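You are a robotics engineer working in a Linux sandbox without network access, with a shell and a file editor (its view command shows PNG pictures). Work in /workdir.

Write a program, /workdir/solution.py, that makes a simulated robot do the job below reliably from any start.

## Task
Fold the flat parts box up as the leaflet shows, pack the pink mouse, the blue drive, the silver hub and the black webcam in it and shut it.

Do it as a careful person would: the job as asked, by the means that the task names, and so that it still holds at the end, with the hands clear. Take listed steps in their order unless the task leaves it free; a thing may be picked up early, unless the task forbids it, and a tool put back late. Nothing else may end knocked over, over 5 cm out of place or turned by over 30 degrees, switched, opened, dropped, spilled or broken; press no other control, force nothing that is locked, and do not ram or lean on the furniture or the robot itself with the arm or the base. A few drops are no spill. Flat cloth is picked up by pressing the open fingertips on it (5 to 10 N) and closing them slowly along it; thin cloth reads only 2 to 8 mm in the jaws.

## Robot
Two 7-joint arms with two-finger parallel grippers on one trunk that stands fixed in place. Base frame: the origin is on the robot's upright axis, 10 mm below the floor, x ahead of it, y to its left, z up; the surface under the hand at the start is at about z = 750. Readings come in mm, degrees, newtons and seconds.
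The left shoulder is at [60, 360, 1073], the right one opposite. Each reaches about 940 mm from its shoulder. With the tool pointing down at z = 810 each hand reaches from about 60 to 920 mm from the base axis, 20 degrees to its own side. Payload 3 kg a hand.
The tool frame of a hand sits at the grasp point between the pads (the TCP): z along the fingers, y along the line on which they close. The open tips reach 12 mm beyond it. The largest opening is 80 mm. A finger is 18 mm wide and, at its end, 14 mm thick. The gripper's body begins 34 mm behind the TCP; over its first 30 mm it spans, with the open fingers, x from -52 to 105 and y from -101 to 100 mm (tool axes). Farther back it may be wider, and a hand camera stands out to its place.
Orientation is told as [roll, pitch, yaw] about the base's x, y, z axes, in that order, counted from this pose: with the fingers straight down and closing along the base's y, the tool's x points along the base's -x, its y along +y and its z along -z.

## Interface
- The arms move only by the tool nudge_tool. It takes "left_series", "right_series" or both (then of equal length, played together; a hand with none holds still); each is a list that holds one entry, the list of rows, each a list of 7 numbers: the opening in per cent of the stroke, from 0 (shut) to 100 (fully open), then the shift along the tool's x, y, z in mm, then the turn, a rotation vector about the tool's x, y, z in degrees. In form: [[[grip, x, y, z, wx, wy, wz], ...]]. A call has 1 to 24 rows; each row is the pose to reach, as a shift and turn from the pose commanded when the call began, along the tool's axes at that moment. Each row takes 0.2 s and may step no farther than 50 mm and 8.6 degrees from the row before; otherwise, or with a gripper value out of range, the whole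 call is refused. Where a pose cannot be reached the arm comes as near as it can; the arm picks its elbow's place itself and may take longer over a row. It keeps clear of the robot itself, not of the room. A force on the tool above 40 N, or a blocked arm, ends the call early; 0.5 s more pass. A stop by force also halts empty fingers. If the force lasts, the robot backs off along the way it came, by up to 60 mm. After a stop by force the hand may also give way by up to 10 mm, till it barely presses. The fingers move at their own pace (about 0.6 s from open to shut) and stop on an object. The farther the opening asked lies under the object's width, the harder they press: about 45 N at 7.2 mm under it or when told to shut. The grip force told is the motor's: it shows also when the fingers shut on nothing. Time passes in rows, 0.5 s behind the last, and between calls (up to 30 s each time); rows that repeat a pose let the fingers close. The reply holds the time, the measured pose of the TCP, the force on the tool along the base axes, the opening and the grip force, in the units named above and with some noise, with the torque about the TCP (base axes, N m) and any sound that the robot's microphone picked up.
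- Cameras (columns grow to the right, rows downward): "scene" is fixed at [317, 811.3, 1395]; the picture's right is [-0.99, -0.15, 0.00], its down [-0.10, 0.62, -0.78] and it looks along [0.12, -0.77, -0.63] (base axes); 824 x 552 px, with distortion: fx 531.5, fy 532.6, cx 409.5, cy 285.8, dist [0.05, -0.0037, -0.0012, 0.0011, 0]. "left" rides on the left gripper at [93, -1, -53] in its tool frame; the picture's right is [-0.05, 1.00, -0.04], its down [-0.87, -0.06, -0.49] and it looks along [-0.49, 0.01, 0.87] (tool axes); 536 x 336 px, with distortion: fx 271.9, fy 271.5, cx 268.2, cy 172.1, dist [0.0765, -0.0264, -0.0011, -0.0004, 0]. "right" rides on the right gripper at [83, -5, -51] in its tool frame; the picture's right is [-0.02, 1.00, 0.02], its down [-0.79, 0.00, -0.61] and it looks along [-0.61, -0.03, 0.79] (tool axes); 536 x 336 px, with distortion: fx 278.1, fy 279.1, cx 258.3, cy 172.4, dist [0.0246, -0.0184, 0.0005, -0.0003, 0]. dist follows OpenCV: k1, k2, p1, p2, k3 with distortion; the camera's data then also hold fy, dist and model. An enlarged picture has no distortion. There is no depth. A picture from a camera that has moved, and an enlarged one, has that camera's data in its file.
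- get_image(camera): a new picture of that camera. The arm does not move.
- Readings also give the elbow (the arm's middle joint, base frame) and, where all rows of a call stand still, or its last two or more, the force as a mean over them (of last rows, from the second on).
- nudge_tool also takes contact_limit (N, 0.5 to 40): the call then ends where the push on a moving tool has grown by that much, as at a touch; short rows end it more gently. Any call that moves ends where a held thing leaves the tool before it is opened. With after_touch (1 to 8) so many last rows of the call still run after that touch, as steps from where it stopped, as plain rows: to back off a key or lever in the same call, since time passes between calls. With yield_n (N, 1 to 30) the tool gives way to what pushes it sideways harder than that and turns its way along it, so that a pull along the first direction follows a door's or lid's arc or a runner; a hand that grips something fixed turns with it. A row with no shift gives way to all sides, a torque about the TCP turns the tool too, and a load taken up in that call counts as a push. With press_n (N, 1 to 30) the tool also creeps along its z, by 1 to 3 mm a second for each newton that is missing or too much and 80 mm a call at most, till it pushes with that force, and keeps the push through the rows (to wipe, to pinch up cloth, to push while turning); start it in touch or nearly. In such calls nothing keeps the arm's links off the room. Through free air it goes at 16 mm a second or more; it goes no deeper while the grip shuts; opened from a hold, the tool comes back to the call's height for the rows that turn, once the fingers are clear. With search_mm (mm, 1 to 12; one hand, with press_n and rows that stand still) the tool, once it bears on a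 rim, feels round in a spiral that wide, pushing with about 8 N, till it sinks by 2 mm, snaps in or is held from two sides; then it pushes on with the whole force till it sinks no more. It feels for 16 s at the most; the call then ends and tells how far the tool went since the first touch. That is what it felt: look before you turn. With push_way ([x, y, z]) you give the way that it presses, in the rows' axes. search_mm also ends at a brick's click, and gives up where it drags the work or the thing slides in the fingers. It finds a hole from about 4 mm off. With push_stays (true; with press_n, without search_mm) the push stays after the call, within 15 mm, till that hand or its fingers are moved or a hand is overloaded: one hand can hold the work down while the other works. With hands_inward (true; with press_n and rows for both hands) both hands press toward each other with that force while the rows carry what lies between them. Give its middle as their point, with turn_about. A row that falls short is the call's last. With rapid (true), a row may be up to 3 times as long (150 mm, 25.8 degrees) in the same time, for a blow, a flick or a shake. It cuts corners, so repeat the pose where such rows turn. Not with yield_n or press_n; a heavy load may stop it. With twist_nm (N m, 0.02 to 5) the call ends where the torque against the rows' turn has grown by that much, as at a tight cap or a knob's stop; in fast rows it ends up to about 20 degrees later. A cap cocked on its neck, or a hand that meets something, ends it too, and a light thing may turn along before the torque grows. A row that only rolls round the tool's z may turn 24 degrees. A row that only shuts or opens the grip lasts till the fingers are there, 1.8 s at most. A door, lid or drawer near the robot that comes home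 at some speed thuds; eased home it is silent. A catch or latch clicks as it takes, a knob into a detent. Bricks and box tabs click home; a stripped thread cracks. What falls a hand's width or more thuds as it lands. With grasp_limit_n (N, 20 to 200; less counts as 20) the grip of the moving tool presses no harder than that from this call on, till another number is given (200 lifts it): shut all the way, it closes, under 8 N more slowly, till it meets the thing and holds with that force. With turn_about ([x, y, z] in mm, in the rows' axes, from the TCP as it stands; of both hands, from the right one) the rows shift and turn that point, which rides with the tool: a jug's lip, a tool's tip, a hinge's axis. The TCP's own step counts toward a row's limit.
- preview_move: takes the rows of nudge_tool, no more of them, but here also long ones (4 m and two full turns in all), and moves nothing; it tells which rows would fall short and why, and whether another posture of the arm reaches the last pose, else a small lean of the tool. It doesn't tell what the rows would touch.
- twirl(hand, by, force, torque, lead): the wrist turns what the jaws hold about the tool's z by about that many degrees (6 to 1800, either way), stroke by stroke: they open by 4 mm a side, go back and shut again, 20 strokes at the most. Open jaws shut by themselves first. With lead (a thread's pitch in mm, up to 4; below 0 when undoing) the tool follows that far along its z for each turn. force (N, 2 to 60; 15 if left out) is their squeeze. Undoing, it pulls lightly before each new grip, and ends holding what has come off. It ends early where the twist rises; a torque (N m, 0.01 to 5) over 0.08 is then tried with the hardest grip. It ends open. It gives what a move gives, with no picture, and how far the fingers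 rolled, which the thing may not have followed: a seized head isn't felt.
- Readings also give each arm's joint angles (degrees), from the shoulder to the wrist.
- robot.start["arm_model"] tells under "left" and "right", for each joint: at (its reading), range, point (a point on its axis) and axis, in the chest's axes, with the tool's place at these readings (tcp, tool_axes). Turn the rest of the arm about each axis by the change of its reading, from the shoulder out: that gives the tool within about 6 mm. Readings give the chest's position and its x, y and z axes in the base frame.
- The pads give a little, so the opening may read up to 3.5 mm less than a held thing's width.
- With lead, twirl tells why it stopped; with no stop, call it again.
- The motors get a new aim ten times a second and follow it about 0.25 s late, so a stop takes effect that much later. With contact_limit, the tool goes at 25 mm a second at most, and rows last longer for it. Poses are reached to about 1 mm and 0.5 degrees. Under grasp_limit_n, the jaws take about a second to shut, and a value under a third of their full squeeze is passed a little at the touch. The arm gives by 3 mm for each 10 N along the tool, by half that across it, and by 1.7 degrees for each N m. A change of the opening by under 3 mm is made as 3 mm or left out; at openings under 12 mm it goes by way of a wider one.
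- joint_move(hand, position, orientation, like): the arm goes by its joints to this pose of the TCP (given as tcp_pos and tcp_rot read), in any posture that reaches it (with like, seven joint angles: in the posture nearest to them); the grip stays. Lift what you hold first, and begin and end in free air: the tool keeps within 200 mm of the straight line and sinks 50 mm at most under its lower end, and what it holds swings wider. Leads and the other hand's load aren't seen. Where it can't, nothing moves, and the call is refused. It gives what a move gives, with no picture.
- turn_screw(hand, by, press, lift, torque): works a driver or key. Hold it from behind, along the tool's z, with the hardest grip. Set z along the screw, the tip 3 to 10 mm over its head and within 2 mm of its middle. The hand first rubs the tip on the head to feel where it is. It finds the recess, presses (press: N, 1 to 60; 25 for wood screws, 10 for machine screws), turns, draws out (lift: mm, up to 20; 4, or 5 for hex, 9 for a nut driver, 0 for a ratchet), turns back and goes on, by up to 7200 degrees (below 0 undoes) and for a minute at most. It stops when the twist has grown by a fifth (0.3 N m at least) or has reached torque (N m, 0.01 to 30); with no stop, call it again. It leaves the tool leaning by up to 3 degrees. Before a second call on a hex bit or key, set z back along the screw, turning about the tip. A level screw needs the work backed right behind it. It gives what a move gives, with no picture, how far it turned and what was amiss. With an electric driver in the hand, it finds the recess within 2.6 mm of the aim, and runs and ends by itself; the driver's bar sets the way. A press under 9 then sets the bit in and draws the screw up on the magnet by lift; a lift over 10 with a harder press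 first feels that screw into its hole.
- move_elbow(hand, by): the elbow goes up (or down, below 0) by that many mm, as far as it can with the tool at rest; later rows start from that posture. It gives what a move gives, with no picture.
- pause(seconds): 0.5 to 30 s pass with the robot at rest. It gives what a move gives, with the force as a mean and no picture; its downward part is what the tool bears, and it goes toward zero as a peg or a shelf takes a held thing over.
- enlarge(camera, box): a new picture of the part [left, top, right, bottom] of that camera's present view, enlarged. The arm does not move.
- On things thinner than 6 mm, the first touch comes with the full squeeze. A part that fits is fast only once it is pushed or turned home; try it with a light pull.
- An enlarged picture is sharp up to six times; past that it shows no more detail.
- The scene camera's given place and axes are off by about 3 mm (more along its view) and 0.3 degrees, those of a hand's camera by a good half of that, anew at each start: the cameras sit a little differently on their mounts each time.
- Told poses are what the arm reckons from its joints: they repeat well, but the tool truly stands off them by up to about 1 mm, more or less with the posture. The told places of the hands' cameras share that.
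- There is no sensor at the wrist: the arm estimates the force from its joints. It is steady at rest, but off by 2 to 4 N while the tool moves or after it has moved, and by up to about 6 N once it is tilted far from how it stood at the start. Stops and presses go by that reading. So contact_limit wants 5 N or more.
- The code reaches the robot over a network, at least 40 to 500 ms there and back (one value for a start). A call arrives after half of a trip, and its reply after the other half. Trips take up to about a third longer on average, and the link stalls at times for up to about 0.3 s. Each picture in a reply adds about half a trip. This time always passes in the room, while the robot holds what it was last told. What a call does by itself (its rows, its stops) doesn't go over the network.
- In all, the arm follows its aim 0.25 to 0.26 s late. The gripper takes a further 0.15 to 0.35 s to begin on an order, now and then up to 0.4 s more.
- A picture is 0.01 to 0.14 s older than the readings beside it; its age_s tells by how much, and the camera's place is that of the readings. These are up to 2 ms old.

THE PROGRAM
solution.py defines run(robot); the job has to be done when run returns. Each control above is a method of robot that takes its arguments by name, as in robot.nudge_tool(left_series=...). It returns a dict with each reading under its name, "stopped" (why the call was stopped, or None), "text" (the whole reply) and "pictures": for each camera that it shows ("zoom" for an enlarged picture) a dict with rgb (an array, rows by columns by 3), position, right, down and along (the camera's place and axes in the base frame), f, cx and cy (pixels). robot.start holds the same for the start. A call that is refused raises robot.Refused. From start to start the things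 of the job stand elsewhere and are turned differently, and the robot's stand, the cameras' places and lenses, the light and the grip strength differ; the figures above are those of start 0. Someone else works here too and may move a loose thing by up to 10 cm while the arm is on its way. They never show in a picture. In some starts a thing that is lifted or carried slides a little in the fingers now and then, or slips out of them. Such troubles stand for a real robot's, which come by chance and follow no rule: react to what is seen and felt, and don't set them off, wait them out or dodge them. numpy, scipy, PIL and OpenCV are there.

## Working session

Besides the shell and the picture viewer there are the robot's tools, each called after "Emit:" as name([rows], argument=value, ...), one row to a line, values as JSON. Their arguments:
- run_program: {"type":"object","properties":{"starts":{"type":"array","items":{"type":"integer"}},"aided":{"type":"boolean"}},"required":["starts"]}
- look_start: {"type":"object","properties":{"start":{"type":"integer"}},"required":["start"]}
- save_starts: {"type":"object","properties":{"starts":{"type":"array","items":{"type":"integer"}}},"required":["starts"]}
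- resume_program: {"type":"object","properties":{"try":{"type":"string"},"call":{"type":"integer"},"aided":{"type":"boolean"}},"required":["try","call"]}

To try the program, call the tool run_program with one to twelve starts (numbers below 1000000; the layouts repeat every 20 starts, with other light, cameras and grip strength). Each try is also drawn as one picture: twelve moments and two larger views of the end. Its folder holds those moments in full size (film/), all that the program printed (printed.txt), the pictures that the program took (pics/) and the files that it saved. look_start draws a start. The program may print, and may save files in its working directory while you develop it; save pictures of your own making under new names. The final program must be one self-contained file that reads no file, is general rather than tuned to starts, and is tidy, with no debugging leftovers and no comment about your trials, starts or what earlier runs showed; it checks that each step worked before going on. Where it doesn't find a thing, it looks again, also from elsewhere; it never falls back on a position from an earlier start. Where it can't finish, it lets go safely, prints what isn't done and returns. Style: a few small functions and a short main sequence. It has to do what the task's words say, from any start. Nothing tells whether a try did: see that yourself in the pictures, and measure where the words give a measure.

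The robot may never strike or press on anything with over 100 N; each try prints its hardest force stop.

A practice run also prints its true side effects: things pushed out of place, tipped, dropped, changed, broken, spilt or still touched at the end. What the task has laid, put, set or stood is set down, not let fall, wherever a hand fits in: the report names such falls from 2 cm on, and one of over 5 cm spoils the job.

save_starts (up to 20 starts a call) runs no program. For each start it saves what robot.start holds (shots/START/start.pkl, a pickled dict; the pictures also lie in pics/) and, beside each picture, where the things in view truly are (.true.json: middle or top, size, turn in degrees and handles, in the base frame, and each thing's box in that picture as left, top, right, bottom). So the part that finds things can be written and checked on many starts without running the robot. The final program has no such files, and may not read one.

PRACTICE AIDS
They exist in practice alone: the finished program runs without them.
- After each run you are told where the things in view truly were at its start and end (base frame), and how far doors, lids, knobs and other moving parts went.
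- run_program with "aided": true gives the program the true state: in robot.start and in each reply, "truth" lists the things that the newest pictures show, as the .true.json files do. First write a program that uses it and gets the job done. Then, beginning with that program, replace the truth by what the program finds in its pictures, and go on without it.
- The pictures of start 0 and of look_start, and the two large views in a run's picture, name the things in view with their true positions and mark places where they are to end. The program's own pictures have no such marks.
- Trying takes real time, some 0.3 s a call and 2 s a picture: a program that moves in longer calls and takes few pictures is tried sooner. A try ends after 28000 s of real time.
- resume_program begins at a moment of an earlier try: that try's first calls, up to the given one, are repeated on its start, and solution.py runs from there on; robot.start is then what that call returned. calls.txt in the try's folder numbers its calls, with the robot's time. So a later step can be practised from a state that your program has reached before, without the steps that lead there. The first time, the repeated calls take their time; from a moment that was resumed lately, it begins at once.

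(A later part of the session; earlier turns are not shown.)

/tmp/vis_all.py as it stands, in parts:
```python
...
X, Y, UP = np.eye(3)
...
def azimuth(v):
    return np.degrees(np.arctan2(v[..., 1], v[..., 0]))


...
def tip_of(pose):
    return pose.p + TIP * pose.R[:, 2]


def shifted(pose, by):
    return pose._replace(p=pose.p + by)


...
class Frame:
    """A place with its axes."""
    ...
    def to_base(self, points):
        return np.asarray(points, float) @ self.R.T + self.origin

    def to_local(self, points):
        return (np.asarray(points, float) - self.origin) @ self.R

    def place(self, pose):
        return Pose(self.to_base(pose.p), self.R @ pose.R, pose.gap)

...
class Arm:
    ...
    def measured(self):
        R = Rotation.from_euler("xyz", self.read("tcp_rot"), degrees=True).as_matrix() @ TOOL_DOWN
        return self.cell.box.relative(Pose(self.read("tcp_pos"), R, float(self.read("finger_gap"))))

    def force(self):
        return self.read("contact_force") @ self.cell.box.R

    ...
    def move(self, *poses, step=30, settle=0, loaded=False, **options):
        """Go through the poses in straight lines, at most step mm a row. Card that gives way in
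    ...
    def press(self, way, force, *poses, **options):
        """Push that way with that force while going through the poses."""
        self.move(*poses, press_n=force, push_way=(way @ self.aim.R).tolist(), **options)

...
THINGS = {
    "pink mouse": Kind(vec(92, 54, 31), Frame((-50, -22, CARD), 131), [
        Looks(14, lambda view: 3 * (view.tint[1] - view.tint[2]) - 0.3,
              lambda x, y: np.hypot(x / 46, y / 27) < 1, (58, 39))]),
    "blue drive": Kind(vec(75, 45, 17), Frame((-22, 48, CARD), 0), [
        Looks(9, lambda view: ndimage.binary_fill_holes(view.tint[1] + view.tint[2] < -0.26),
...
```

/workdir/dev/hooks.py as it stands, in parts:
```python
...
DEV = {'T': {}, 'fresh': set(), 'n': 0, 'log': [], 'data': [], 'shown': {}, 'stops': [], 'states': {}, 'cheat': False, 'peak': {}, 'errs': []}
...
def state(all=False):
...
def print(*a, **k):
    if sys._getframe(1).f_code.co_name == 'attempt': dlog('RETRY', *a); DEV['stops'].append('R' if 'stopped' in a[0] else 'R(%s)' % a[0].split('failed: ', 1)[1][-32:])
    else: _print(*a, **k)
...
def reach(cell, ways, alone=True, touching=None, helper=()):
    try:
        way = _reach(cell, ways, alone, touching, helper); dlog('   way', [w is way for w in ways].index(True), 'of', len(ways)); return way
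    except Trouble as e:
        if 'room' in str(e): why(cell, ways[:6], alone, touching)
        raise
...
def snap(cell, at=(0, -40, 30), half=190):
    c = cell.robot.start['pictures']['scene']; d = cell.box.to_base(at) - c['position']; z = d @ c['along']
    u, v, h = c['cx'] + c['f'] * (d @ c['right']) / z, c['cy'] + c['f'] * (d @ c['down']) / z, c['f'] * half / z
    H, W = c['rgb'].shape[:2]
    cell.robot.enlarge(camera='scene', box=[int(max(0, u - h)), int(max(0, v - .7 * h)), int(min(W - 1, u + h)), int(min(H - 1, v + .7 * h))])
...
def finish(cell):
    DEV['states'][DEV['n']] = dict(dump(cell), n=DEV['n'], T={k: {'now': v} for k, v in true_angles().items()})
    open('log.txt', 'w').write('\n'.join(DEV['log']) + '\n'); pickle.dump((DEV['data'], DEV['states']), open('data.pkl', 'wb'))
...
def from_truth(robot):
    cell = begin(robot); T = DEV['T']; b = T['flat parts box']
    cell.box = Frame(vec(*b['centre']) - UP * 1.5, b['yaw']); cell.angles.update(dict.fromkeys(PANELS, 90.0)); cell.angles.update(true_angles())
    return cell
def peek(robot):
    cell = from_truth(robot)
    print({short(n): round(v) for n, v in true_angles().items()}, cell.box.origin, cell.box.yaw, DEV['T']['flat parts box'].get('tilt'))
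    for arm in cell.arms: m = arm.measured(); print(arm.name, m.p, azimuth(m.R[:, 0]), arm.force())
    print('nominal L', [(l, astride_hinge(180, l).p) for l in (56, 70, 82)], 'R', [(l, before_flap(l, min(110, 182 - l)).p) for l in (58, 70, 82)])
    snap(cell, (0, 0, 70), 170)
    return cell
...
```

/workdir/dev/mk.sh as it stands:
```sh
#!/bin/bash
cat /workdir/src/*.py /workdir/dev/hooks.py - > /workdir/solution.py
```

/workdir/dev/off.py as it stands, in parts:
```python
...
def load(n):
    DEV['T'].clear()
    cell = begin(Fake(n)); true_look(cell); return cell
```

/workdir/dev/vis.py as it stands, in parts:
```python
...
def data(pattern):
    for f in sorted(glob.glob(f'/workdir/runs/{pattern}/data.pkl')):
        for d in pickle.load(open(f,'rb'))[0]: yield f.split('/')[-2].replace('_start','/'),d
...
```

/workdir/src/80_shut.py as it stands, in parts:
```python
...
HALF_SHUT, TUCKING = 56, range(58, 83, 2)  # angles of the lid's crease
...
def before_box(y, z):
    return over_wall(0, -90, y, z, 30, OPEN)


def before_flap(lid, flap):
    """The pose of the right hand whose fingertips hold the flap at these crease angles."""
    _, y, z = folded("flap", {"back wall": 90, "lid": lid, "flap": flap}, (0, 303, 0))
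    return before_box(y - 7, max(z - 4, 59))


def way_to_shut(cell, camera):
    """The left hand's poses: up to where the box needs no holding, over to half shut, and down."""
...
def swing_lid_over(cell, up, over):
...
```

View /workdir/pics/f245.png

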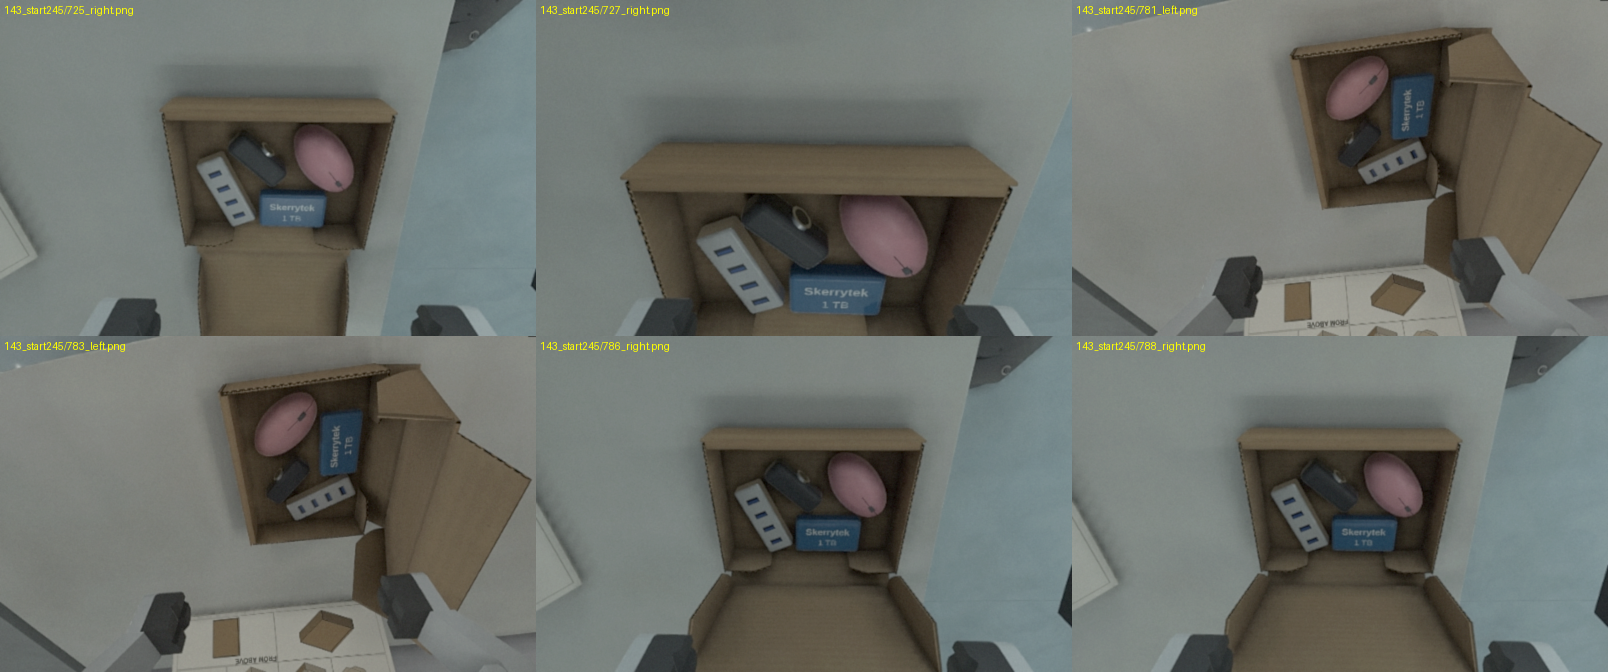

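```bash
cd /workdir && python - <<'E'
import pickle,glob
for d in sorted(glob.glob('runs/1[2]*_start*5/data.pkl')):
    s=int(d.split('start')[1].split('/')[0])
    if s%20==5:
        D,S=pickle.load(open(d,'rb')); k=sorted(S)[-1]; print(d,S[k]['leaflet'],S[k]['table'],S[k]['box'])
E
cat >> dev/hooks.py <<'E'
def at_hold(robot, leaflet, table):
    """right hand 25 mm over the hold pose of shut"""
    cell = from_truth(robot)
    nominal, now = shifted(before_box(-78, 51), 25 * UP), cell.box.place(cell.right.measured())
    yaw = azimuth(now.R[:, 1]) - azimuth(nominal.R[:, 1]); o = now.p - Frame((0, 0, 0), yaw).to_base(nominal.p)
    print('believed - true', cell.box.to_local(o), yaw - cell.box.yaw); cell.box = Frame(o, yaw); z = o[2]
    cell.leaflet, cell.table = Frame((*leaflet[:2], z), leaflet[2]), Frame((*table[:2], z), table[2])
    for n, k in THINGS.items(): cell.things[n] = Frame(cell.box.to_base(k.place.origin), cell.box.yaw + k.place.yaw)
    cell.work = 'lid'; print(state(True))
    return cell
E
```

```text
runs/123_start105/data.pkl ([837.4180156726309, 13.578611840409458, 738.0], -11.767845660854814) ([384.7180573087769, 244.24381588488512, 738.0], -8.0) ([528.1853376736589, 143.12223489259986, 738.0], -12.8604558791182)
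runs/124_start105/data.pkl ([838.8179496394534, 13.459269398148002, 737.9], -12.51832061467604) ([384.6669917614586, 244.2695014372881, 737.9], -8.0) ([526.0368654706708, 144.5250300500552, 737.9], -12.660126732178012)
runs/126_start145/data.pkl ([833.6251643668294, 13.10367577093181, 738.0000182770406], -12.315846169285773) ([383.4505369358237, 244.13120489004334, 738.0000182770406], -8.0) ([543.8421683163311, 139.72128840483433, 738.0000182770406], -12.016160928358765)
runs/127_start165/data.pkl ([834.127930676692, 10.760087324580327, 738.1000731081066], -10.18596928065072) ([385.1763999028956, 243.93344868351573, 738.1000731081066], -8.0) ([534.3754977695944, 142.89627463705594, 738.1000731081066], -12.55445482714643)
```

```bash
cd /workdir && cat src/*.py | diff - solution.py && echo "solution.py == src" && diff -r src old/src_143 && echo "src == src_143" && tail -12 dev/hooks.py
```

```text
solution.py == src
src == src_143
    cell.work = 'lid'; print(state(True)); cell.angles.update({"back wall": sprung(90), "lid": sprung(HALF_SHUT), "flap": 60})
    return cell
def at_hold(robot, leaflet, table):
    """right hand 25 mm over the hold pose of shut"""
    cell = from_truth(robot)
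    nominal, now = shifted(before_box(-78, 51), 25 * UP), cell.box.place(cell.right.measured())
    yaw = azimuth(now.R[:, 1]) - azimuth(nominal.R[:, 1]); o = now.p - Frame((0, 0, 0), yaw).to_base(nominal.p)
    print('believed - true', cell.box.to_local(o), yaw - cell.box.yaw); cell.box = Frame(o, yaw); z = o[2]
    cell.leaflet, cell.table = Frame((*leaflet[:2], z), leaflet[2]), Frame((*table[:2], z), table[2])
    for n, k in THINGS.items(): cell.things[n] = Frame(cell.box.to_base(k.place.origin), cell.box.yaw + k.place.yaw)
    cell.work = 'lid'; print(state(True))
    return cell
```

```bash
cd /workdir && dev/mk.sh <<'E'
def run(robot):
    cell = at_hold(robot, (835, 13, -12), (384.5, 244, -8)); DEV['n'] = 674; DEV['step'] = 'x'
    left, right = cell.arms
    def show(tag, pic=True):
        if pic: snap(cell, (0, -20, 90), 170)
        print(tag, state(True), 'R', tip_of(right.measured()), right.force(), 'L', left.force())
    try:
        with suppress(Trouble): right.move(before_box(-78, 51), step=8, contact_limit=12)
        right.press(-UP, 18, settle=8, push_stays=True)
        up, over, down = reach(cell, [way_to_shut(cell, camera) for camera in (180, 0)], alone=False).how
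        swing_lid_over(cell, up, over); show('over')
        right.move(before_box(-115, 175)); show('wait')
        right.move(before_flap(HALF_SHUT - 10, 0)); show('near')
        for flap in range(15, 106, 15):
            right.move(before_flap(HALF_SHUT, flap), step=8); show('f%d' % flap, flap in (45, 105))
        for lid, pose in zip(TUCKING, down):
            left.move(pose, step=2)
            right.move(before_flap(lid, min(110, 182 - lid)), step=3); show('l%d' % lid, lid in (66, 74, 82))
    except Exception as e: print('FAIL', traceback.format_exc()[-400:])
    finish(cell)
E
```

```text
(no output)
```

Emit:
resume_program(try="143_start245", call=674, aided=true)

```text
start 245: the program ran to its end; ended at 1244 s after 59 calls; force stops 0; side effects: sp box back is still touched; sp box lid is still touched; sp box flap is still touched; picture: runs/144_start245/film.png
truly, at the start (base frame, mm): flat parts box middle [512.0, 245.0, 739.0], turned -13.0 degrees; pink mouse middle [396.0, -223.0, 754.0], turned 66.0 degrees; flat parts box inside top [513.0, 247.0, 741.0], turned -13.0 degrees; blue drive middle [602.0, -51.0, 746.0], turned 83.0 degrees; silver hub middle [564.0, -283.0, 747.0], turned -108.0 degrees; black webcam middle [495.0, -42.0, 750.0], turned -64.0 degrees; flat parts box right side middle [633.0, 218.0, 739.0], turned to 0.0 degrees (shut 90.0, open 0.0); flat parts box front wall middle [489.0, 143.0, 739.0], turned to -0.0 degrees (shut 90.0, open 0.0); flat parts box back wall middle [535.0, 347.0, 739.0], turned to -0.0 degrees (shut 90.0, open 0.0); flat parts box wall top middle [484.0, 118.0, 739.0], turned to -0.0 degrees (shut 90.0, open 0.0); flat parts box right front ear middle [610.0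, 113.0, 739.0], turned to -0.0 degrees (shut 90.0, open 0.0); flat parts box inner wall middle [478.0, 93.0, 739.0], turned to 0.0 degrees (shut 90.0, open 0.0); flat parts box right back ear middle [656.0, 319.0, 739.0], turned to 0.0 degrees (shut 90.0, open 0.0); flat parts box left side middle [391.0, 272.0, 739.0], turned to -0.0 degrees (shut 90.0, open 0.0); flat parts box left front ear middle [368.0, 168.0, 739.0], turned to -0.0 degrees (shut 90.0, open 0.0); flat parts box left back ear middle [414.0, 373.0, 739.0], turned to 0.0 degrees (shut 90.0, open 0.0)
truly, at the end (base frame, mm): flat parts box middle [532.0, 152.0, 739.0], turned -12.0 degrees; pink mouse middle [477.0, 144.0, 757.0], turned 26.0 degrees; flat parts box inside top [533.0, 154.0, 741.0], turned -12.0 degrees; blue drive middle [522.0, 204.0, 749.0], turned 168.0 degrees; silver hub middle [591.0, 164.0, 750.0], turned -79.0 degrees; black webcam middle [545.0, 127.0, 753.0], turned -55.0 degrees; flat parts box wall top middle [516.0, 75.0, 785.0], turned to 85.5 degrees (shut 90.0, open 0.0); flat parts box lid flap middle [518.0, 84.0, 784.0], turned to 90.3 degrees (shut 90.0, open 0.0); flat parts box lid middle [534.0, 160.0, 793.0], turned to 86.6 degrees (shut 90.0, open 0.0); flat parts box front wall middle [515.0, 72.0, 762.0], turned to 89.3 degrees (shut 90.0, open 0.0); flat parts box inner wall middle [517.0, 79.0, 763.0], turned to 93.5 degrees (shut 90.0, open 0.0); flat parts box back wall middle [549.0, 233.0, 762.0], turned to 86.6 degrees (shut 90.0, open 0.0); flat parts box left front ear middle [445.0, 91.0, 762.0], turned to 89.6 degrees (shut 90.0, open 0.0); flat parts box right back ear middle [623.0, 213.0, 762.0], turned to 89.4 degrees (shut 90.0,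 open 0.0); flat parts box left back ear middle [474.0, 245.0, 762.0], turned to 89.3 degrees (shut 90.0, open 0.0); flat parts box right lid wing middle [627.0, 135.0, 777.0], turned to 93.3 degrees (shut 90.0, open 0.0)
truly, parts that move: flat parts box right side turns from 90 (shut) to 0 (open) degrees: 0 at the start, 0 to 162.2 on the way, 90.3 at the end; flat parts box front wall turns from 90 (shut) to 0 (open) degrees: -0 at the start, -0.1 to 90.7 on the way, 89.3 at the end; flat parts box back wall turns from 90 (shut) to 0 (open) degrees: -0 at the start, -1.4 to 90.6 on the way, 86.6 at the end; flat parts box wall top turns from 90 (shut) to 0 (open) degrees: -0 at the start, -0 to 98.4 on the way, 85.5 at the end; flat parts box right front ear turns from 90 (shut) to 0 (open) degrees: -0 at the start, -75.7 to 150.6 on the way, 89.6 at the end; flat parts box inner wall turns from 90 (shut) to 0 (open) degrees: 0 at the start, 0 to 107.5 on the way, 93.5 at the end; flat parts box right back ear turns from 90 (shut) to 0 (open) degrees: 0 at the start, -75.9 to 171.6 on the way, 89.4 at the end; flat parts box left side turns from 90 (shut) to 0 (open) degrees: -0 at the start, -0 to 160.1 on the way, 90.1 at the end
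8 -74.8 118.6] [ 1.8 -3.1  4.3] L [ 0.2 -1.4  0.4]
f75 box-1,-3,-0.0 bw=86 f=66 fw=89 iw=94 lbe=89 lfe=90 ls=90 lw=94 l=64 rbe=90 rfe=90 rs=90 rw=94 wt=86 R [  0.3 -71.2 112.2] [ 1.2 -1.5  2.9] L [ 0.1 -1.4  0.5]
f90 box-1,-2,-0.0 bw=84 f=75 fw=89 iw=94 lbe=89 lfe=90 ls=90 lw=94 l=66 rbe=90 rfe=90 rs=90 rw=94 wt=86 R [  0.7 -67.9 109.2] [ 1.4 -2.9  4.1] L [0.3 0.3 0.2]
f105 box-1,-2,-0.0 bw=83 f=94 fw=89 iw=94 lbe=89 lfe=90 ls=90 lw=94 l=66 rbe=89 rfe=90 rs=90 rw=94 wt=86 R [  0.4 -63.  105.8] [ 0.9 -4.5  4.4] L [-0.1  1.6  0.2]
l58 box-1,-2,-0.0 bw=83 f=100 fw=89 iw=94 lbe=89 lfe=90 ls=90 lw=93 l=66 rbe=89 rfe=90 rs=90 rw=94 wt=86 R [  0.6 -63.3 100.5] [ 0.5 -5.6  3.2] L [-0.9  3.9  0.6]
l60 box-1,-2,-0.0 bw=83 f=101 fw=89 iw=94 lbe=89 lfe=90 ls=90 lw=93 l=67 rbe=89 rfe=90 rs=90 rw=94 wt=86 R [  1.  -64.6  95.7] [-0.4 -5.4  3.4] L [0.4 2.9 1.8]
l62 box-1,-2,-0.0 bw=84 f=102 fw=89 iw=94 lbe=89 lfe=90 ls=90 lw=93 l=69 rbe=89 rfe=90 rs=90 rw=94 wt=86 R [ -0.  -66.7  89.8] [ 0.2 -5.4  3.2] L [0.4 3.7 2.5]
l64 box-1,-2,-0.0 bw=84 f=102 fw=89 iw=94 lbe=89 lfe=90 ls=90 lw=93 l=71 rbe=89 rfe=90 rs=90 rw=94 wt=86 R [  0.3 -68.3  85.3] [ 0.3 -6.5  2.9] L [1.  3.6 2.7]
l66 bw=84 f=102 fw=89 iw=94 lbe=89 lfe=90 ls=90 lw=93 l=72 rbe=89 rfe=90 rs=90 rw=94 wt=86 R [  0.7 -69.6  80.4] [ 0.6 -6.5  3. ] L [-0.6  2.9  3.5]
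l68 bw=85 f=102 fw=89 iw=94 lbe=89 lfe=90 ls=90 lw=93 l=74 rbe=89 rfe=90 rs=90 rw=94 wt=86 R [  0.1 -70.7  75.1] [ 0.2 -6.3  2. ] L [-0.   3.5  3.7]
l70 bw=85 f=102 fw=89 iw=94 lbe=89 lfe=90 ls=90 lw=93 l=76 rbe=89 rfe=90 rs=90 rw=94 wt=86 R [  0.6 -71.9  70.1] [-0.2 -6.9  1.8] L [0.4 4.5 1.7]
l72 bw=85 f=101 fw=89 iw=94 lbe=89 lfe=90 ls=90 lw=93 l=78 rbe=89 rfe=90 rs=90 rw=94 wt=86 R [  0.9 -73.   65. ] [-0.6 -5.8  1.4] L [1.2 4.3 1.9]
l74 bw=86 f=100 fw=89 iw=94 lbe=89 lfe=90 ls=90 lw=93 l=80 rbe=89 rfe=90 rs=90 rw=93 wt=86 R [  0.2 -74.6  60.1] [ 0.4 -6.1  0.5] L [1.1 4.6 1.6]
l76 bw=86 f=95 fw=89 iw=94 lbe=89 lfe=90 ls=90 lw=93 l=81 rbe=89 rfe=90 rs=90 rw=93 wt=86 R [  0.6 -76.4  57.9] [-0.4 -6.1  0.8] L [1.  3.9 1. ]
l78 bw=86 f=91 fw=89 iw=94 lbe=89 lfe=90 ls=90 lw=93 l=84 rbe=89 rfe=90 rs=90 rw=93 wt=86 R [  0.6 -77.2  57.7] [-0.7 -6.8  0.6] L [-0.9  4.3  3.1]
l80 bw=86 f=91 fw=89 iw=94 lbe=89 lfe=90 ls=90 lw=93 l=85 rbe=89 rfe=90 rs=90 rw=93 wt=86 R [  0.3 -77.5  57.8] [-0.6 -3.8  0.3] L [-0.8  3.8  2.5]
l82 bw=87 f=90 fw=89 iw=94 lbe=89 lfe=90 ls=90 lw=93 l=87 rbe=89 rfe=90 rs=90 rw=93 wt=86 R [  0.2 -78.   58.4] [-0.6 -3.7  0.3] L [0.7 3.2 2.6]
```

```bash
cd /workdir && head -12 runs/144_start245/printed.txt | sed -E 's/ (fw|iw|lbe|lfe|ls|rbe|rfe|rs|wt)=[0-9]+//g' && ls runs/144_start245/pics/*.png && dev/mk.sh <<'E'
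def run(robot):
    cell = at_hold(robot, (835, 13, -12), (384.5, 244, -8)); DEV['n'] = 674; DEV['step'] = 'x'
    left, right = cell.arms
    def show(tag, pic=True):
        if pic: snap(cell, (0, -20, 90), 170)
        print(tag, re.sub(r' ?(fw|iw|lbe|lfe|ls|rbe|rfe|rs|wt)=\d+', '', state(True)), 'R', tip_of(right.measured()), right.force(), 'L', left.force())
    try:
        with suppress(Trouble): right.move(before_box(-78, 51), step=8, contact_limit=12)
        right.press(-UP, 18, settle=8, push_stays=True)
        up, over, down = reach(cell, [way_to_shut(cell, camera) for camera in (180, 0)], alone=False).how
        swing_lid_over(cell, up, over); show('over', False)
        right.move(before_box(-115, 175), before_flap(HALF_SHUT - 10, 0)); show('near', False)
        right.move(*[before_flap(HALF_SHUT, flap) for flap in range(15, 106, 15)], step=8); show('swept')
    except Exception as e: print('FAIL', traceback.format_exc()[-400:])
    finish(cell)
E
```

```text
believed - true [ 0.2 -0.6  0.8] 360.0006049038018
bw=10 lw=94
over box-0,-10,-0.0 bw=91 f=56 lw=94 l=50 rw=94 R [   0.1 -122.7   61.1] [-1.2 -0.6  0.6] L [1.1 0.2 1.9]
wait box-1,-10,-0.0 bw=91 f=56 lw=94 l=49 rw=94 R [   0.8 -115.4  173.5] [-0.3 -2.   1.3] L [ 0.5 -0.1  1.5]
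near box-1,-10,-0.0 bw=90 f=56 lw=94 l=49 rw=94 R [  0.9 -51.9 164.5] [-0.4 -1.8  0.1] L [ 0.3 -0.8  2.1]
f15 box-1,-10,-0.0 bw=90 f=57 lw=94 l=52 rw=94 R [  0.8 -74.6 135.9] [ 1.2 -1.1  3.2] L [ 0.2 -1.3  0.5]
f30 box-1,-10,-0.0 bw=90 f=61 lw=94 l=53 rw=94 R [  0.2 -76.1 130.3] [ 1.6 -1.4  2.8] L [ 0.2 -1.4  0.5]
f45 box-1,-10,-0.0 bw=90 f=66 lw=94 l=54 rw=94 R [  0.3 -76.2 124.6] [ 0.9 -1.   3.8] L [ 0.2 -1.3  0.5]
f60 box-0,-8,-0.0 bw=87 f=66 lw=94 l=59 rw=94 R [  0.8 -74.8 118.6] [ 1.8 -3.1  4.3] L [ 0.2 -1.4  0.4]
f75 box-1,-3,-0.0 bw=86 f=66 lw=94 l=64 rw=94 R [  0.3 -71.2 112.2] [ 1.2 -1.5  2.9] L [ 0.1 -1.4  0.5]
f90 box-1,-2,-0.0 bw=84 f=75 lw=94 l=66 rw=94 R [  0.7 -67.9 109.2] [ 1.4 -2.9  4.1] L [0.3 0.3 0.2]
f105 box-1,-2,-0.0 bw=83 f=94 lw=94 l=66 rw=94 R [  0.4 -63.  105.8] [ 0.9 -4.5  4.4] L [-0.1  1.6  0.2]
runs/144_start245/pics/733_left.png
runs/144_start245/pics/734_right.png
runs/144_start245/pics/735_scene.png
runs/144_start245/pics/748_zoom.png
runs/144_start245/pics/750_zoom.png
runs/144_start245/pics/752_zoom.png
runs/144_start245/pics/756_zoom.png
runs/144_start245/pics/761_zoom.png
runs/144_start245/pics/772_zoom.png
runs/144_start245/pics/781_zoom.png
runs/144_start245/pics/790_zoom.png
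```

Emit:
resume_program(try="143_start245", call=674, aided=true)

```text
start 245: the program ran to its end; ended at 1217 s after 19 calls; force stops 0; side effects: sp box back is still touched; sp box flap is still touched; picture: runs/145_start245/film.png
truly, at the start (base frame, mm): flat parts box middle [512.0, 245.0, 739.0], turned -13.0 degrees; pink mouse middle [396.0, -223.0, 754.0], turned 66.0 degrees; flat parts box inside top [513.0, 247.0, 741.0], turned -13.0 degrees; blue drive middle [602.0, -51.0, 746.0], turned 83.0 degrees; silver hub middle [564.0, -283.0, 747.0], turned -108.0 degrees; black webcam middle [495.0, -42.0, 750.0], turned -64.0 degrees; flat parts box right side middle [633.0, 218.0, 739.0], turned to 0.0 degrees (shut 90.0, open 0.0); flat parts box front wall middle [489.0, 143.0, 739.0], turned to -0.0 degrees (shut 90.0, open 0.0); flat parts box back wall middle [535.0, 347.0, 739.0], turned to -0.0 degrees (shut 90.0, open 0.0); flat parts box wall top middle [484.0, 118.0, 739.0], turned to -0.0 degrees (shut 90.0, open 0.0); flat parts box right front ear middle [610.0, 113.0, 739.0], turned to -0.0 degrees (shut 90.0, open 0.0); flat parts box inner wall middle [478.0, 93.0, 739.0], turned to 0.0 degrees (shut 90.0, open 0.0); flat parts box right back ear middle [656.0, 319.0, 739.0], turned to 0.0 degrees (shut 90.0, open 0.0); flat parts box left side middle [391.0, 272.0, 739.0], turned to -0.0 degrees (shut 90.0, open 0.0); flat parts box left front ear middle [368.0, 168.0, 739.0], turned to -0.0 degrees (shut 90.0, open 0.0); flat parts box left back ear middle [414.0, 373.0, 739.0], turned to 0.0 degrees (shut 90.0, open 0.0)
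truly, at the end (base frame, mm): flat parts box middle [533.0, 152.0, 739.0], turned -12.0 degrees; pink mouse middle [478.0, 145.0, 757.0], turned 26.0 degrees; flat parts box inside top [533.0, 154.0, 741.0], turned -12.0 degrees; blue drive middle [522.0, 205.0, 749.0], turned 168.0 degrees; silver hub middle [591.0, 165.0, 750.0], turned -79.0 degrees; black webcam middle [546.0, 128.0, 753.0], turned -55.0 degrees; flat parts box lid flap middle [522.0, 99.0, 847.0], turned to 92.5 degrees (shut 90.0, open 0.0); flat parts box lid middle [537.0, 172.0, 823.0], turned to 64.7 degrees (shut 90.0, open 0.0); flat parts box back wall middle [550.0, 234.0, 762.0], turned to 84.4 degrees (shut 90.0, open 0.0); flat parts box wall top middle [517.0, 75.0, 785.0], turned to 85.5 degrees (shut 90.0, open 0.0); flat parts box right back ear middle [623.0, 214.0, 762.0], turned to 89.5 degrees (shut 90.0, open 0.0); flat parts box left back ear middle [474.0, 245.0, 762.0], turned to 89.2 degrees (shut 90.0, open 0.0); flat parts box inner wall middle [518.0, 79.0, 763.0], turned to 93.5 degrees (shut 90.0, open 0.0); flat parts box front wall middle [516.0, 72.0, 762.0], turned to 89.4 degrees (shut 90.0, open 0.0); flat parts box right lid wing middle [628.0, 141.0, 810.0], turned to 94.1 degrees (shut 90.0, open 0.0); flat parts box left lid wing middle [441.0, 180.0, 810.0], turned to 93.6 degrees (shut 90.0, open 0.0)
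truly, parts that move: flat parts box right side turns from 90 (shut) to 0 (open) degrees: 0 at the start, 0 to 90.3 on the way, 90.3 at the end; flat parts box front wall turns from 90 (shut) to 0 (open) degrees: -0 at the start, -0 to 90.4 on the way, 89.4 at the end; flat parts box back wall turns from 90 (shut) to 0 (open) degrees: -0 at the start, -0 to 90.6 on the way, 84.4 at the end; flat parts box wall top turns from 90 (shut) to 0 (open) degrees: -0 at the start, -0 to 85.5 on the way, 85.5 at the end; flat parts box right front ear turns from 90 (shut) to 0 (open) degrees: -0 at the start, -0 to -0 on the way, -0 at the end; flat parts box inner wall turns from 90 (shut) to 0 (open) degrees: 0 at the start, 0 to 93.5 on the way, 93.5 at the end; flat parts box right back ear turns from 90 (shut) to 0 (open) degrees: 0 at the start, 0 to 90.1 on the way, 89.5 at the end; flat parts box left side turns from 90 (shut) to 0 (open) degrees: -0 at the start, -0 to 90.1 on the way, 90.1 at the end
believed - true [ 0.2 -0.6  0.8] 360.0006049038018
bw=10 fw=89 iw=94 lbe=86 ls=90 lw=94 rbe=88 rs=90 wt=86
over box-0,-9,-0.0 bw=91 f=56 lw=94 l=50 rw=94 R [   0.1 -122.6   60.4] [-0.9 -0.4  0.7] L [-0.1  0.3  2.3]
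near box-0,-10,-0.0 bw=90 f=56 lw=94 l=50 rw=94 R [  0.8 -51.5 165.7] [ 0.5 -2.9  2.1] L [-0.3 -1.1  2.3]
swept bw=84 f=92 lw=94 l=65 rw=94 R [  0.2 -63.1 106.9] [ 0.2 -5.5  5.4] L [ 0.1  1.1 -0.4]
```

```bash
cd /workdir && dev/mk.sh <<'E'
def run(robot):
    cell = peek(robot)
    print([(arm.name, tip_of(arm.measured())) for arm in cell.arms]); print(state(True))
E
```

```text
(no output)
```

Emit:
resume_program(try="143_start245", call=688, aided=true)

```text
start 245: the program ran to its end; ended at 1216 s after 5 calls; force stops 0; side effects: sp box back is still touched; sp box flap is still touched; picture: runs/146_start245/film.png
truly, at the start (base frame, mm): flat parts box middle [512.0, 245.0, 739.0], turned -13.0 degrees; pink mouse middle [396.0, -223.0, 754.0], turned 66.0 degrees; flat parts box inside top [513.0, 247.0, 741.0], turned -13.0 degrees; blue drive middle [602.0, -51.0, 746.0], turned 83.0 degrees; silver hub middle [564.0, -283.0, 747.0], turned -108.0 degrees; black webcam middle [495.0, -42.0, 750.0], turned -64.0 degrees; flat parts box right side middle [633.0, 218.0, 739.0], turned to 0.0 degrees (shut 90.0, open 0.0); flat parts box front wall middle [489.0, 143.0, 739.0], turned to -0.0 degrees (shut 90.0, open 0.0); flat parts box back wall middle [535.0, 347.0, 739.0], turned to -0.0 degrees (shut 90.0, open 0.0); flat parts box wall top middle [484.0, 118.0, 739.0], turned to -0.0 degrees (shut 90.0, open 0.0); flat parts box right front ear middle [610.0, 113.0, 739.0], turned to -0.0 degrees (shut 90.0, open 0.0); flat parts box inner wall middle [478.0, 93.0, 739.0], turned to 0.0 degrees (shut 90.0, open 0.0); flat parts box right back ear middle [656.0, 319.0, 739.0], turned to 0.0 degrees (shut 90.0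, open 0.0); flat parts box left side middle [391.0, 272.0, 739.0], turned to -0.0 degrees (shut 90.0, open 0.0); flat parts box left front ear middle [368.0, 168.0, 739.0], turned to -0.0 degrees (shut 90.0, open 0.0); flat parts box left back ear middle [414.0, 373.0, 739.0], turned to 0.0 degrees (shut 90.0, open 0.0)
truly, at the end (base frame, mm): flat parts box middle [534.0, 152.0, 739.0], turned -12.0 degrees; pink mouse middle [478.0, 144.0, 757.0], turned 26.0 degrees; flat parts box inside top [534.0, 154.0, 741.0], turned -12.0 degrees; blue drive middle [523.0, 204.0, 749.0], turned 168.0 degrees; silver hub middle [592.0, 164.0, 750.0], turned -79.0 degrees; black webcam middle [547.0, 127.0, 753.0], turned -55.0 degrees; flat parts box lid flap middle [521.0, 93.0, 828.0], turned to -96.9 degrees (shut 90.0, open 0.0); flat parts box back wall middle [551.0, 233.0, 762.0], turned to 86.3 degrees (shut 90.0, open 0.0); flat parts box lid middle [535.0, 161.0, 798.0], turned to 83.7 degrees (shut 90.0, open 0.0); flat parts box wall top middle [517.0, 75.0, 785.0], turned to 85.6 degrees (shut 90.0, open 0.0); flat parts box right back ear middle [624.0, 213.0, 762.0], turned to 89.3 degrees (shut 90.0, open 0.0); flat parts box left back ear middle [475.0, 245.0, 762.0], turned to 89.3 degrees (shut 90.0, open 0.0); flat parts box inner wall middle [518.0, 79.0, 763.0], turned to 93.5 degrees (shut 90.0, open 0.0); flat parts box front wall middle [517.0, 72.0, 762.0], turned to 89.4 degrees (shut 90.0, open 0.0); flat parts box right lid wing middle [628.0, 135.0, 781.0], turned to 92.4 degrees (shut 90.0, open 0.0); flat parts box left lid wing middle [440.0, 175.0, 781.0], turned to 91.9 degrees (shut 90.0, open 0.0)
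truly, parts that move: flat parts box right side turns from 90 (shut) to 0 (open) degrees: 0 at the start, 0 to 90.3 on the way, 90.3 at the end; flat parts box front wall turns from 90 (shut) to 0 (open) degrees: -0 at the start, -0 to 90.5 on the way, 89.4 at the end; flat parts box back wall turns from 90 (shut) to 0 (open) degrees: -0 at the start, -0 to 90.6 on the way, 86.3 at the end; flat parts box wall top turns from 90 (shut) to 0 (open) degrees: -0 at the start, -0 to 85.6 on the way, 85.6 at the end; flat parts box right front ear turns from 90 (shut) to 0 (open) degrees: -0 at the start, -0 to -0 on the way, -0 at the end; flat parts box inner wall turns from 90 (shut) to 0 (open) degrees: 0 at the start, 0 to 93.5 on the way, 93.5 at the end; flat parts box right back ear turns from 90 (shut) to 0 (open) degrees: 0 at the start, 0 to 90 on the way, 89.3 at the end; flat parts box left side turns from 90 (shut) to 0 (open) degrees: -0 at the start, -0 to 90.1 on the way, 90.1 at the end
{'f': -97, 'bw': 86, 'l': 84, 'wt': 86, 'lbe': 89, 'rbe': 89, 'iw': 94, 'fw': 89, 'rw': 92, 'lw': 92} [534.  152.  737.5] -12.0 0
left [-0.2 61.8 71.9] 179.9 [-0.1  1.2  1.2]
right [ -0.  -67.8 117.3] -90.40000000000002 [-0.1 -4.3  2.8]
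nominal L [(56, array([ 0. , 61.1, 70.9])), (70, array([ 0. , 53.3, 64.3])), (82, array([ 0. , 48.1, 57.3]))] R [(58, array([  0. , -67.5, 111. ])), (70, array([  0. , -76.6,  81.5])), (82, array([  0. , -83.5,  69.4]))]
[('left', array([-0.2, 54.1, 62.7])), ('right', array([  0. , -61.7, 106.9]))]
bw=86 f=-97 fw=89 iw=94 lbe=89 lw=92 l=84 rbe=89 rw=92 wt=86
```

```bash
cd /workdir && ls runs/146_start245/pics/*.png
```

```text
runs/146_start245/pics/749_left.png
runs/146_start245/pics/750_right.png
runs/146_start245/pics/751_scene.png
runs/146_start245/pics/752_zoom.png
```

Emit:
resume_program(try="143_start245", call=687, aided=true)

```text
start 245: the program ran to its end; ended at 1214 s after 5 calls; force stops 0; side effects: sp box lid is still touched; sp box flap is still touched; picture: runs/147_start245/film.png
truly, at the start (base frame, mm): flat parts box middle [512.0, 245.0, 739.0], turned -13.0 degrees; pink mouse middle [396.0, -223.0, 754.0], turned 66.0 degrees; flat parts box inside top [513.0, 247.0, 741.0], turned -13.0 degrees; blue drive middle [602.0, -51.0, 746.0], turned 83.0 degrees; silver hub middle [564.0, -283.0, 747.0], turned -108.0 degrees; black webcam middle [495.0, -42.0, 750.0], turned -64.0 degrees; flat parts box right side middle [633.0, 218.0, 739.0], turned to 0.0 degrees (shut 90.0, open 0.0); flat parts box front wall middle [489.0, 143.0, 739.0], turned to -0.0 degrees (shut 90.0, open 0.0); flat parts box back wall middle [535.0, 347.0, 739.0], turned to -0.0 degrees (shut 90.0, open 0.0); flat parts box wall top middle [484.0, 118.0, 739.0], turned to -0.0 degrees (shut 90.0, open 0.0); flat parts box right front ear middle [610.0, 113.0, 739.0], turned to -0.0 degrees (shut 90.0, open 0.0); flat parts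 box inner wall middle [478.0, 93.0, 739.0], turned to 0.0 degrees (shut 90.0, open 0.0); flat parts box right back ear middle [656.0, 319.0, 739.0], turned to 0.0 degrees (shut 90.0, open 0.0); flat parts box left side middle [391.0, 272.0, 739.0], turned to -0.0 degrees (shut 90.0, open 0.0); flat parts box left front ear middle [368.0, 168.0, 739.0], turned to -0.0 degrees (shut 90.0, open 0.0); flat parts box left back ear middle [414.0, 373.0, 739.0], turned to 0.0 degrees (shut 90.0, open 0.0)
truly, at the end (base frame, mm): flat parts box middle [532.0, 144.0, 739.0], turned -12.0 degrees; pink mouse middle [477.0, 136.0, 757.0], turned 26.0 degrees; flat parts box inside top [532.0, 146.0, 741.0], turned -12.0 degrees; blue drive middle [521.0, 196.0, 749.0], turned 168.0 degrees; silver hub middle [590.0, 156.0, 750.0], turned -79.0 degrees; black webcam middle [545.0, 119.0, 753.0], turned -55.0 degrees; flat parts box lid flap middle [524.0, 108.0, 890.0], turned to -54.6 degrees (shut 90.0, open 0.0); flat parts box lid middle [537.0, 169.0, 828.0], turned to 63.7 degrees (shut 90.0, open 0.0); flat parts box back wall middle [550.0, 227.0, 762.0], turned to 81.3 degrees (shut 90.0, open 0.0); flat parts box left back ear middle [474.0, 237.0, 762.0], turned to 89.0 degrees (shut 90.0, open 0.0); flat parts box right back ear middle [623.0, 205.0, 762.0], turned to 89.0 degrees (shut 90.0, open 0.0); flat parts box left lid wing middle [441.0, 177.0, 815.0], turned to 92.9 degrees (shut 90.0, open 0.0); flat parts box right lid wing middle [629.0, 137.0, 815.0], turned to 93.7 degrees (shut 90.0, open 0.0); flat parts box left side middle [433.0, 165.0, 762.0], turned to 90.1 degrees (shut 90.0, open 0.0); flat parts box right side middle [631.0, 123.0, 762.0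], turned to 90.3 degrees (shut 90.0, open 0.0); flat parts box wall top middle [516.0, 67.0, 785.0], turned to 85.6 degrees (shut 90.0, open 0.0)
truly, parts that move: flat parts box right side turns from 90 (shut) to 0 (open) degrees: 0 at the start, 0 to 90.3 on the way, 90.3 at the end; flat parts box front wall turns from 90 (shut) to 0 (open) degrees: -0 at the start, -0 to 90.5 on the way, 89.4 at the end; flat parts box back wall turns from 90 (shut) to 0 (open) degrees: -0 at the start, -0 to 90.6 on the way, 81.3 at the end; flat parts box wall top turns from 90 (shut) to 0 (open) degrees: -0 at the start, -0 to 85.6 on the way, 85.6 at the end; flat parts box right front ear turns from 90 (shut) to 0 (open) degrees: -0 at the start, -0 to -0 on the way, -0 at the end; flat parts box inner wall turns from 90 (shut) to 0 (open) degrees: 0 at the start, 0 to 93.5 on the way, 93.5 at the end; flat parts box right back ear turns from 90 (shut) to 0 (open) degrees: 0 at the start, 0 to 90 on the way, 89 at the end; flat parts box left side turns from 90 (shut) to 0 (open) degrees: -0 at the start, -0 to 90.1 on the way, 90.1 at the end
{'f': -55, 'l': 64, 'bw': 81, 'lbe': 89, 'rbe': 89, 'lw': 93, 'rw': 94, 'ls': 90, 'rs': 90, 'wt': 86} [532.  144.  737.5] -12.0 0
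left [ 0.  69.5 71.9] 179.8 [ 0.9 -1.4  1.7]
right [  0.5 -49.5 179.2] -90.40000000000002 [-1.7 -5.   5.4]
nominal L [(56, array([ 0. , 61.1, 70.9])), (70, array([ 0. , 53.3, 64.3])), (82, array([ 0. , 48.1, 57.3]))] R [(58, array([  0. , -67.5, 111. ])), (70, array([  0. , -76.6,  81.5])), (82, array([  0. , -83.5,  69.4]))]
[('left', array([ 0.1, 61.8, 62.7])), ('right', array([  0.5, -43.4, 168.8]))]
bw=81 f=-55 lbe=89 ls=90 lw=93 l=64 rbe=89 rs=90 rw=94 wt=86
```

View /workdir/runs/146_start245/pics/752_zoom.png

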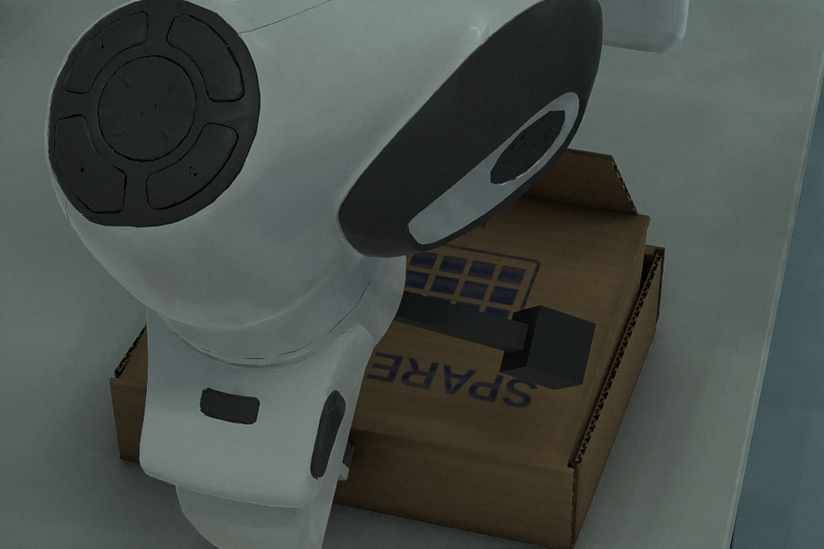

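```bash
cd /workdir && tail -4 solution.py
```

```text
    return cell
def run(robot):
    cell = peek(robot)
    print([(arm.name, tip_of(arm.measured())) for arm in cell.arms]); print(state(True))
```

Emit:
resume_program(try="143_start245", call=686, aided=true)

```text
start 245: the program ran to its end; ended at 1212 s after 5 calls; force stops 0; side effects: sp box lid is still touched; picture: runs/148_start245/film.png
truly, at the start (base frame, mm): flat parts box middle [512.0, 245.0, 739.0], turned -13.0 degrees; pink mouse middle [396.0, -223.0, 754.0], turned 66.0 degrees; flat parts box inside top [513.0, 247.0, 741.0], turned -13.0 degrees; blue drive middle [602.0, -51.0, 746.0], turned 83.0 degrees; silver hub middle [564.0, -283.0, 747.0], turned -108.0 degrees; black webcam middle [495.0, -42.0, 750.0], turned -64.0 degrees; flat parts box right side middle [633.0, 218.0, 739.0], turned to 0.0 degrees (shut 90.0, open 0.0); flat parts box front wall middle [489.0, 143.0, 739.0], turned to -0.0 degrees (shut 90.0, open 0.0); flat parts box back wall middle [535.0, 347.0, 739.0], turned to -0.0 degrees (shut 90.0, open 0.0); flat parts box wall top middle [484.0, 118.0, 739.0], turned to -0.0 degrees (shut 90.0, open 0.0); flat parts box right front ear middle [610.0, 113.0, 739.0], turned to -0.0 degrees (shut 90.0, open 0.0); flat parts box inner wall middle [478.0, 93.0, 739.0], turned to 0.0 degrees (shut 90.0, open 0.0); flat parts box right back ear middle [656.0, 319.0, 739.0], turned to 0.0 degrees (shut 90.0, open 0.0); flat parts box left side middle [391.0, 272.0, 739.0], turned to -0.0 degrees (shut 90.0, open 0.0); flat parts box left front ear middle [368.0, 168.0, 739.0], turned to -0.0 degrees (shut 90.0, open 0.0); flat parts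 box left back ear middle [414.0, 373.0, 739.0], turned to 0.0 degrees (shut 90.0, open 0.0)
truly, at the end (base frame, mm): flat parts box middle [531.0, 141.0, 739.0], turned -12.0 degrees; flat parts box wall top middle [515.0, 64.0, 785.0], turned to 85.6 degrees (shut 90.0, open 0.0); flat parts box back wall middle [548.0, 221.0, 762.0], turned to 90.5 degrees (shut 90.0, open 0.0); flat parts box lid middle [536.0, 163.0, 834.0], turned to 48.8 degrees (shut 90.0, open 0.0); flat parts box front wall middle [514.0, 61.0, 762.0], turned to 89.4 degrees (shut 90.0, open 0.0); flat parts box inner wall middle [516.0, 68.0, 763.0], turned to 93.5 degrees (shut 90.0, open 0.0); flat parts box left back ear middle [473.0, 233.0, 762.0], turned to 90.0 degrees (shut 90.0, open 0.0); flat parts box right back ear middle [622.0, 202.0, 762.0], turned to 90.0 degrees (shut 90.0, open 0.0); flat parts box left front ear middle [443.0, 79.0, 762.0], turned to 89.6 degrees (shut 90.0, open 0.0); flat parts box lid flap middle [521.0, 94.0, 897.0], turned to -4.2 degrees (shut 90.0, open 0.0); flat parts box left lid wing middle [439.0, 170.0, 823.0], turned to 93.6 degrees (shut 90.0, open 0.0); flat parts box right lid wing middle [627.0, 130.0, 823.0], turned to 94.1 degrees (shut 90.0, open 0.0); flat parts box left side middle [432.0, 162.0, 762.0], turned to 90.1 degrees (shut 90.0, open 0.0); flat parts box right side middle [630.0, 120.0, 762.0], turned to 90.3 degrees (shut 90.0, open 0.0); box leaflet middle [932.0, -3.0, 870.0], turned -100.0 degrees
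truly, parts that move: flat parts box right side turns from 90 (shut) to 0 (open) degrees: 0 at the start, 0 to 90.3 on the way, 90.3 at the end; flat parts box front wall turns from 90 (shut) to 0 (open) degrees: -0 at the start, -0 to 90.5 on the way, 89.4 at the end; flat parts box back wall turns from 90 (shut) to 0 (open) degrees: -0 at the start, -0 to 90.6 on the way, 90.5 at the end; flat parts box wall top turns from 90 (shut) to 0 (open) degrees: -0 at the start, -0 to 85.6 on the way, 85.6 at the end; flat parts box right front ear turns from 90 (shut) to 0 (open) degrees: -0 at the start, -0 to -0 on the way, -0 at the end; flat parts box inner wall turns from 90 (shut) to 0 (open) degrees: 0 at the start, 0 to 93.5 on the way, 93.5 at the end; flat parts box right back ear turns from 90 (shut) to 0 (open) degrees: 0 at the start, 0 to 90 on the way, 90 at the end; flat parts box left side turns from 90 (shut) to 0 (open) degrees: -0 at the start, -0 to 90.1 on the way, 90.1 at the end
{'wt': 86, 'bw': 90, 'l': 49, 'fw': 89, 'iw': 94, 'lbe': 90, 'rbe': 90, 'f': -4, 'lw': 94, 'rw': 94, 'ls': 90, 'rs': 90} [531.  141.  737.5] -12.0 0
left [ 0.4 72.8 72.3] 179.8 [ 0.  -0.7  3.1]
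right [  -0.  -117.3   72. ] -89.90000000000002 [-2.3  0.1 -0.2]
nominal L [(56, array([ 0. , 61.1, 70.9])), (70, array([ 0. , 53.3, 64.3])), (82, array([ 0. , 48.1, 57.3]))] R [(58, array([  0. , -67.5, 111. ])), (70, array([  0. , -76.6,  81.5])), (82, array([  0. , -83.5,  69.4]))]
[('left', array([ 0.4, 65. , 63.2])), ('right', array([   0. , -111.3,   61.6]))]
bw=90 f=-4 fw=89 iw=94 lbe=90 lfe=90 ls=90 lw=94 l=49 rbe=90 rs=90 rw=94 wt=86
```

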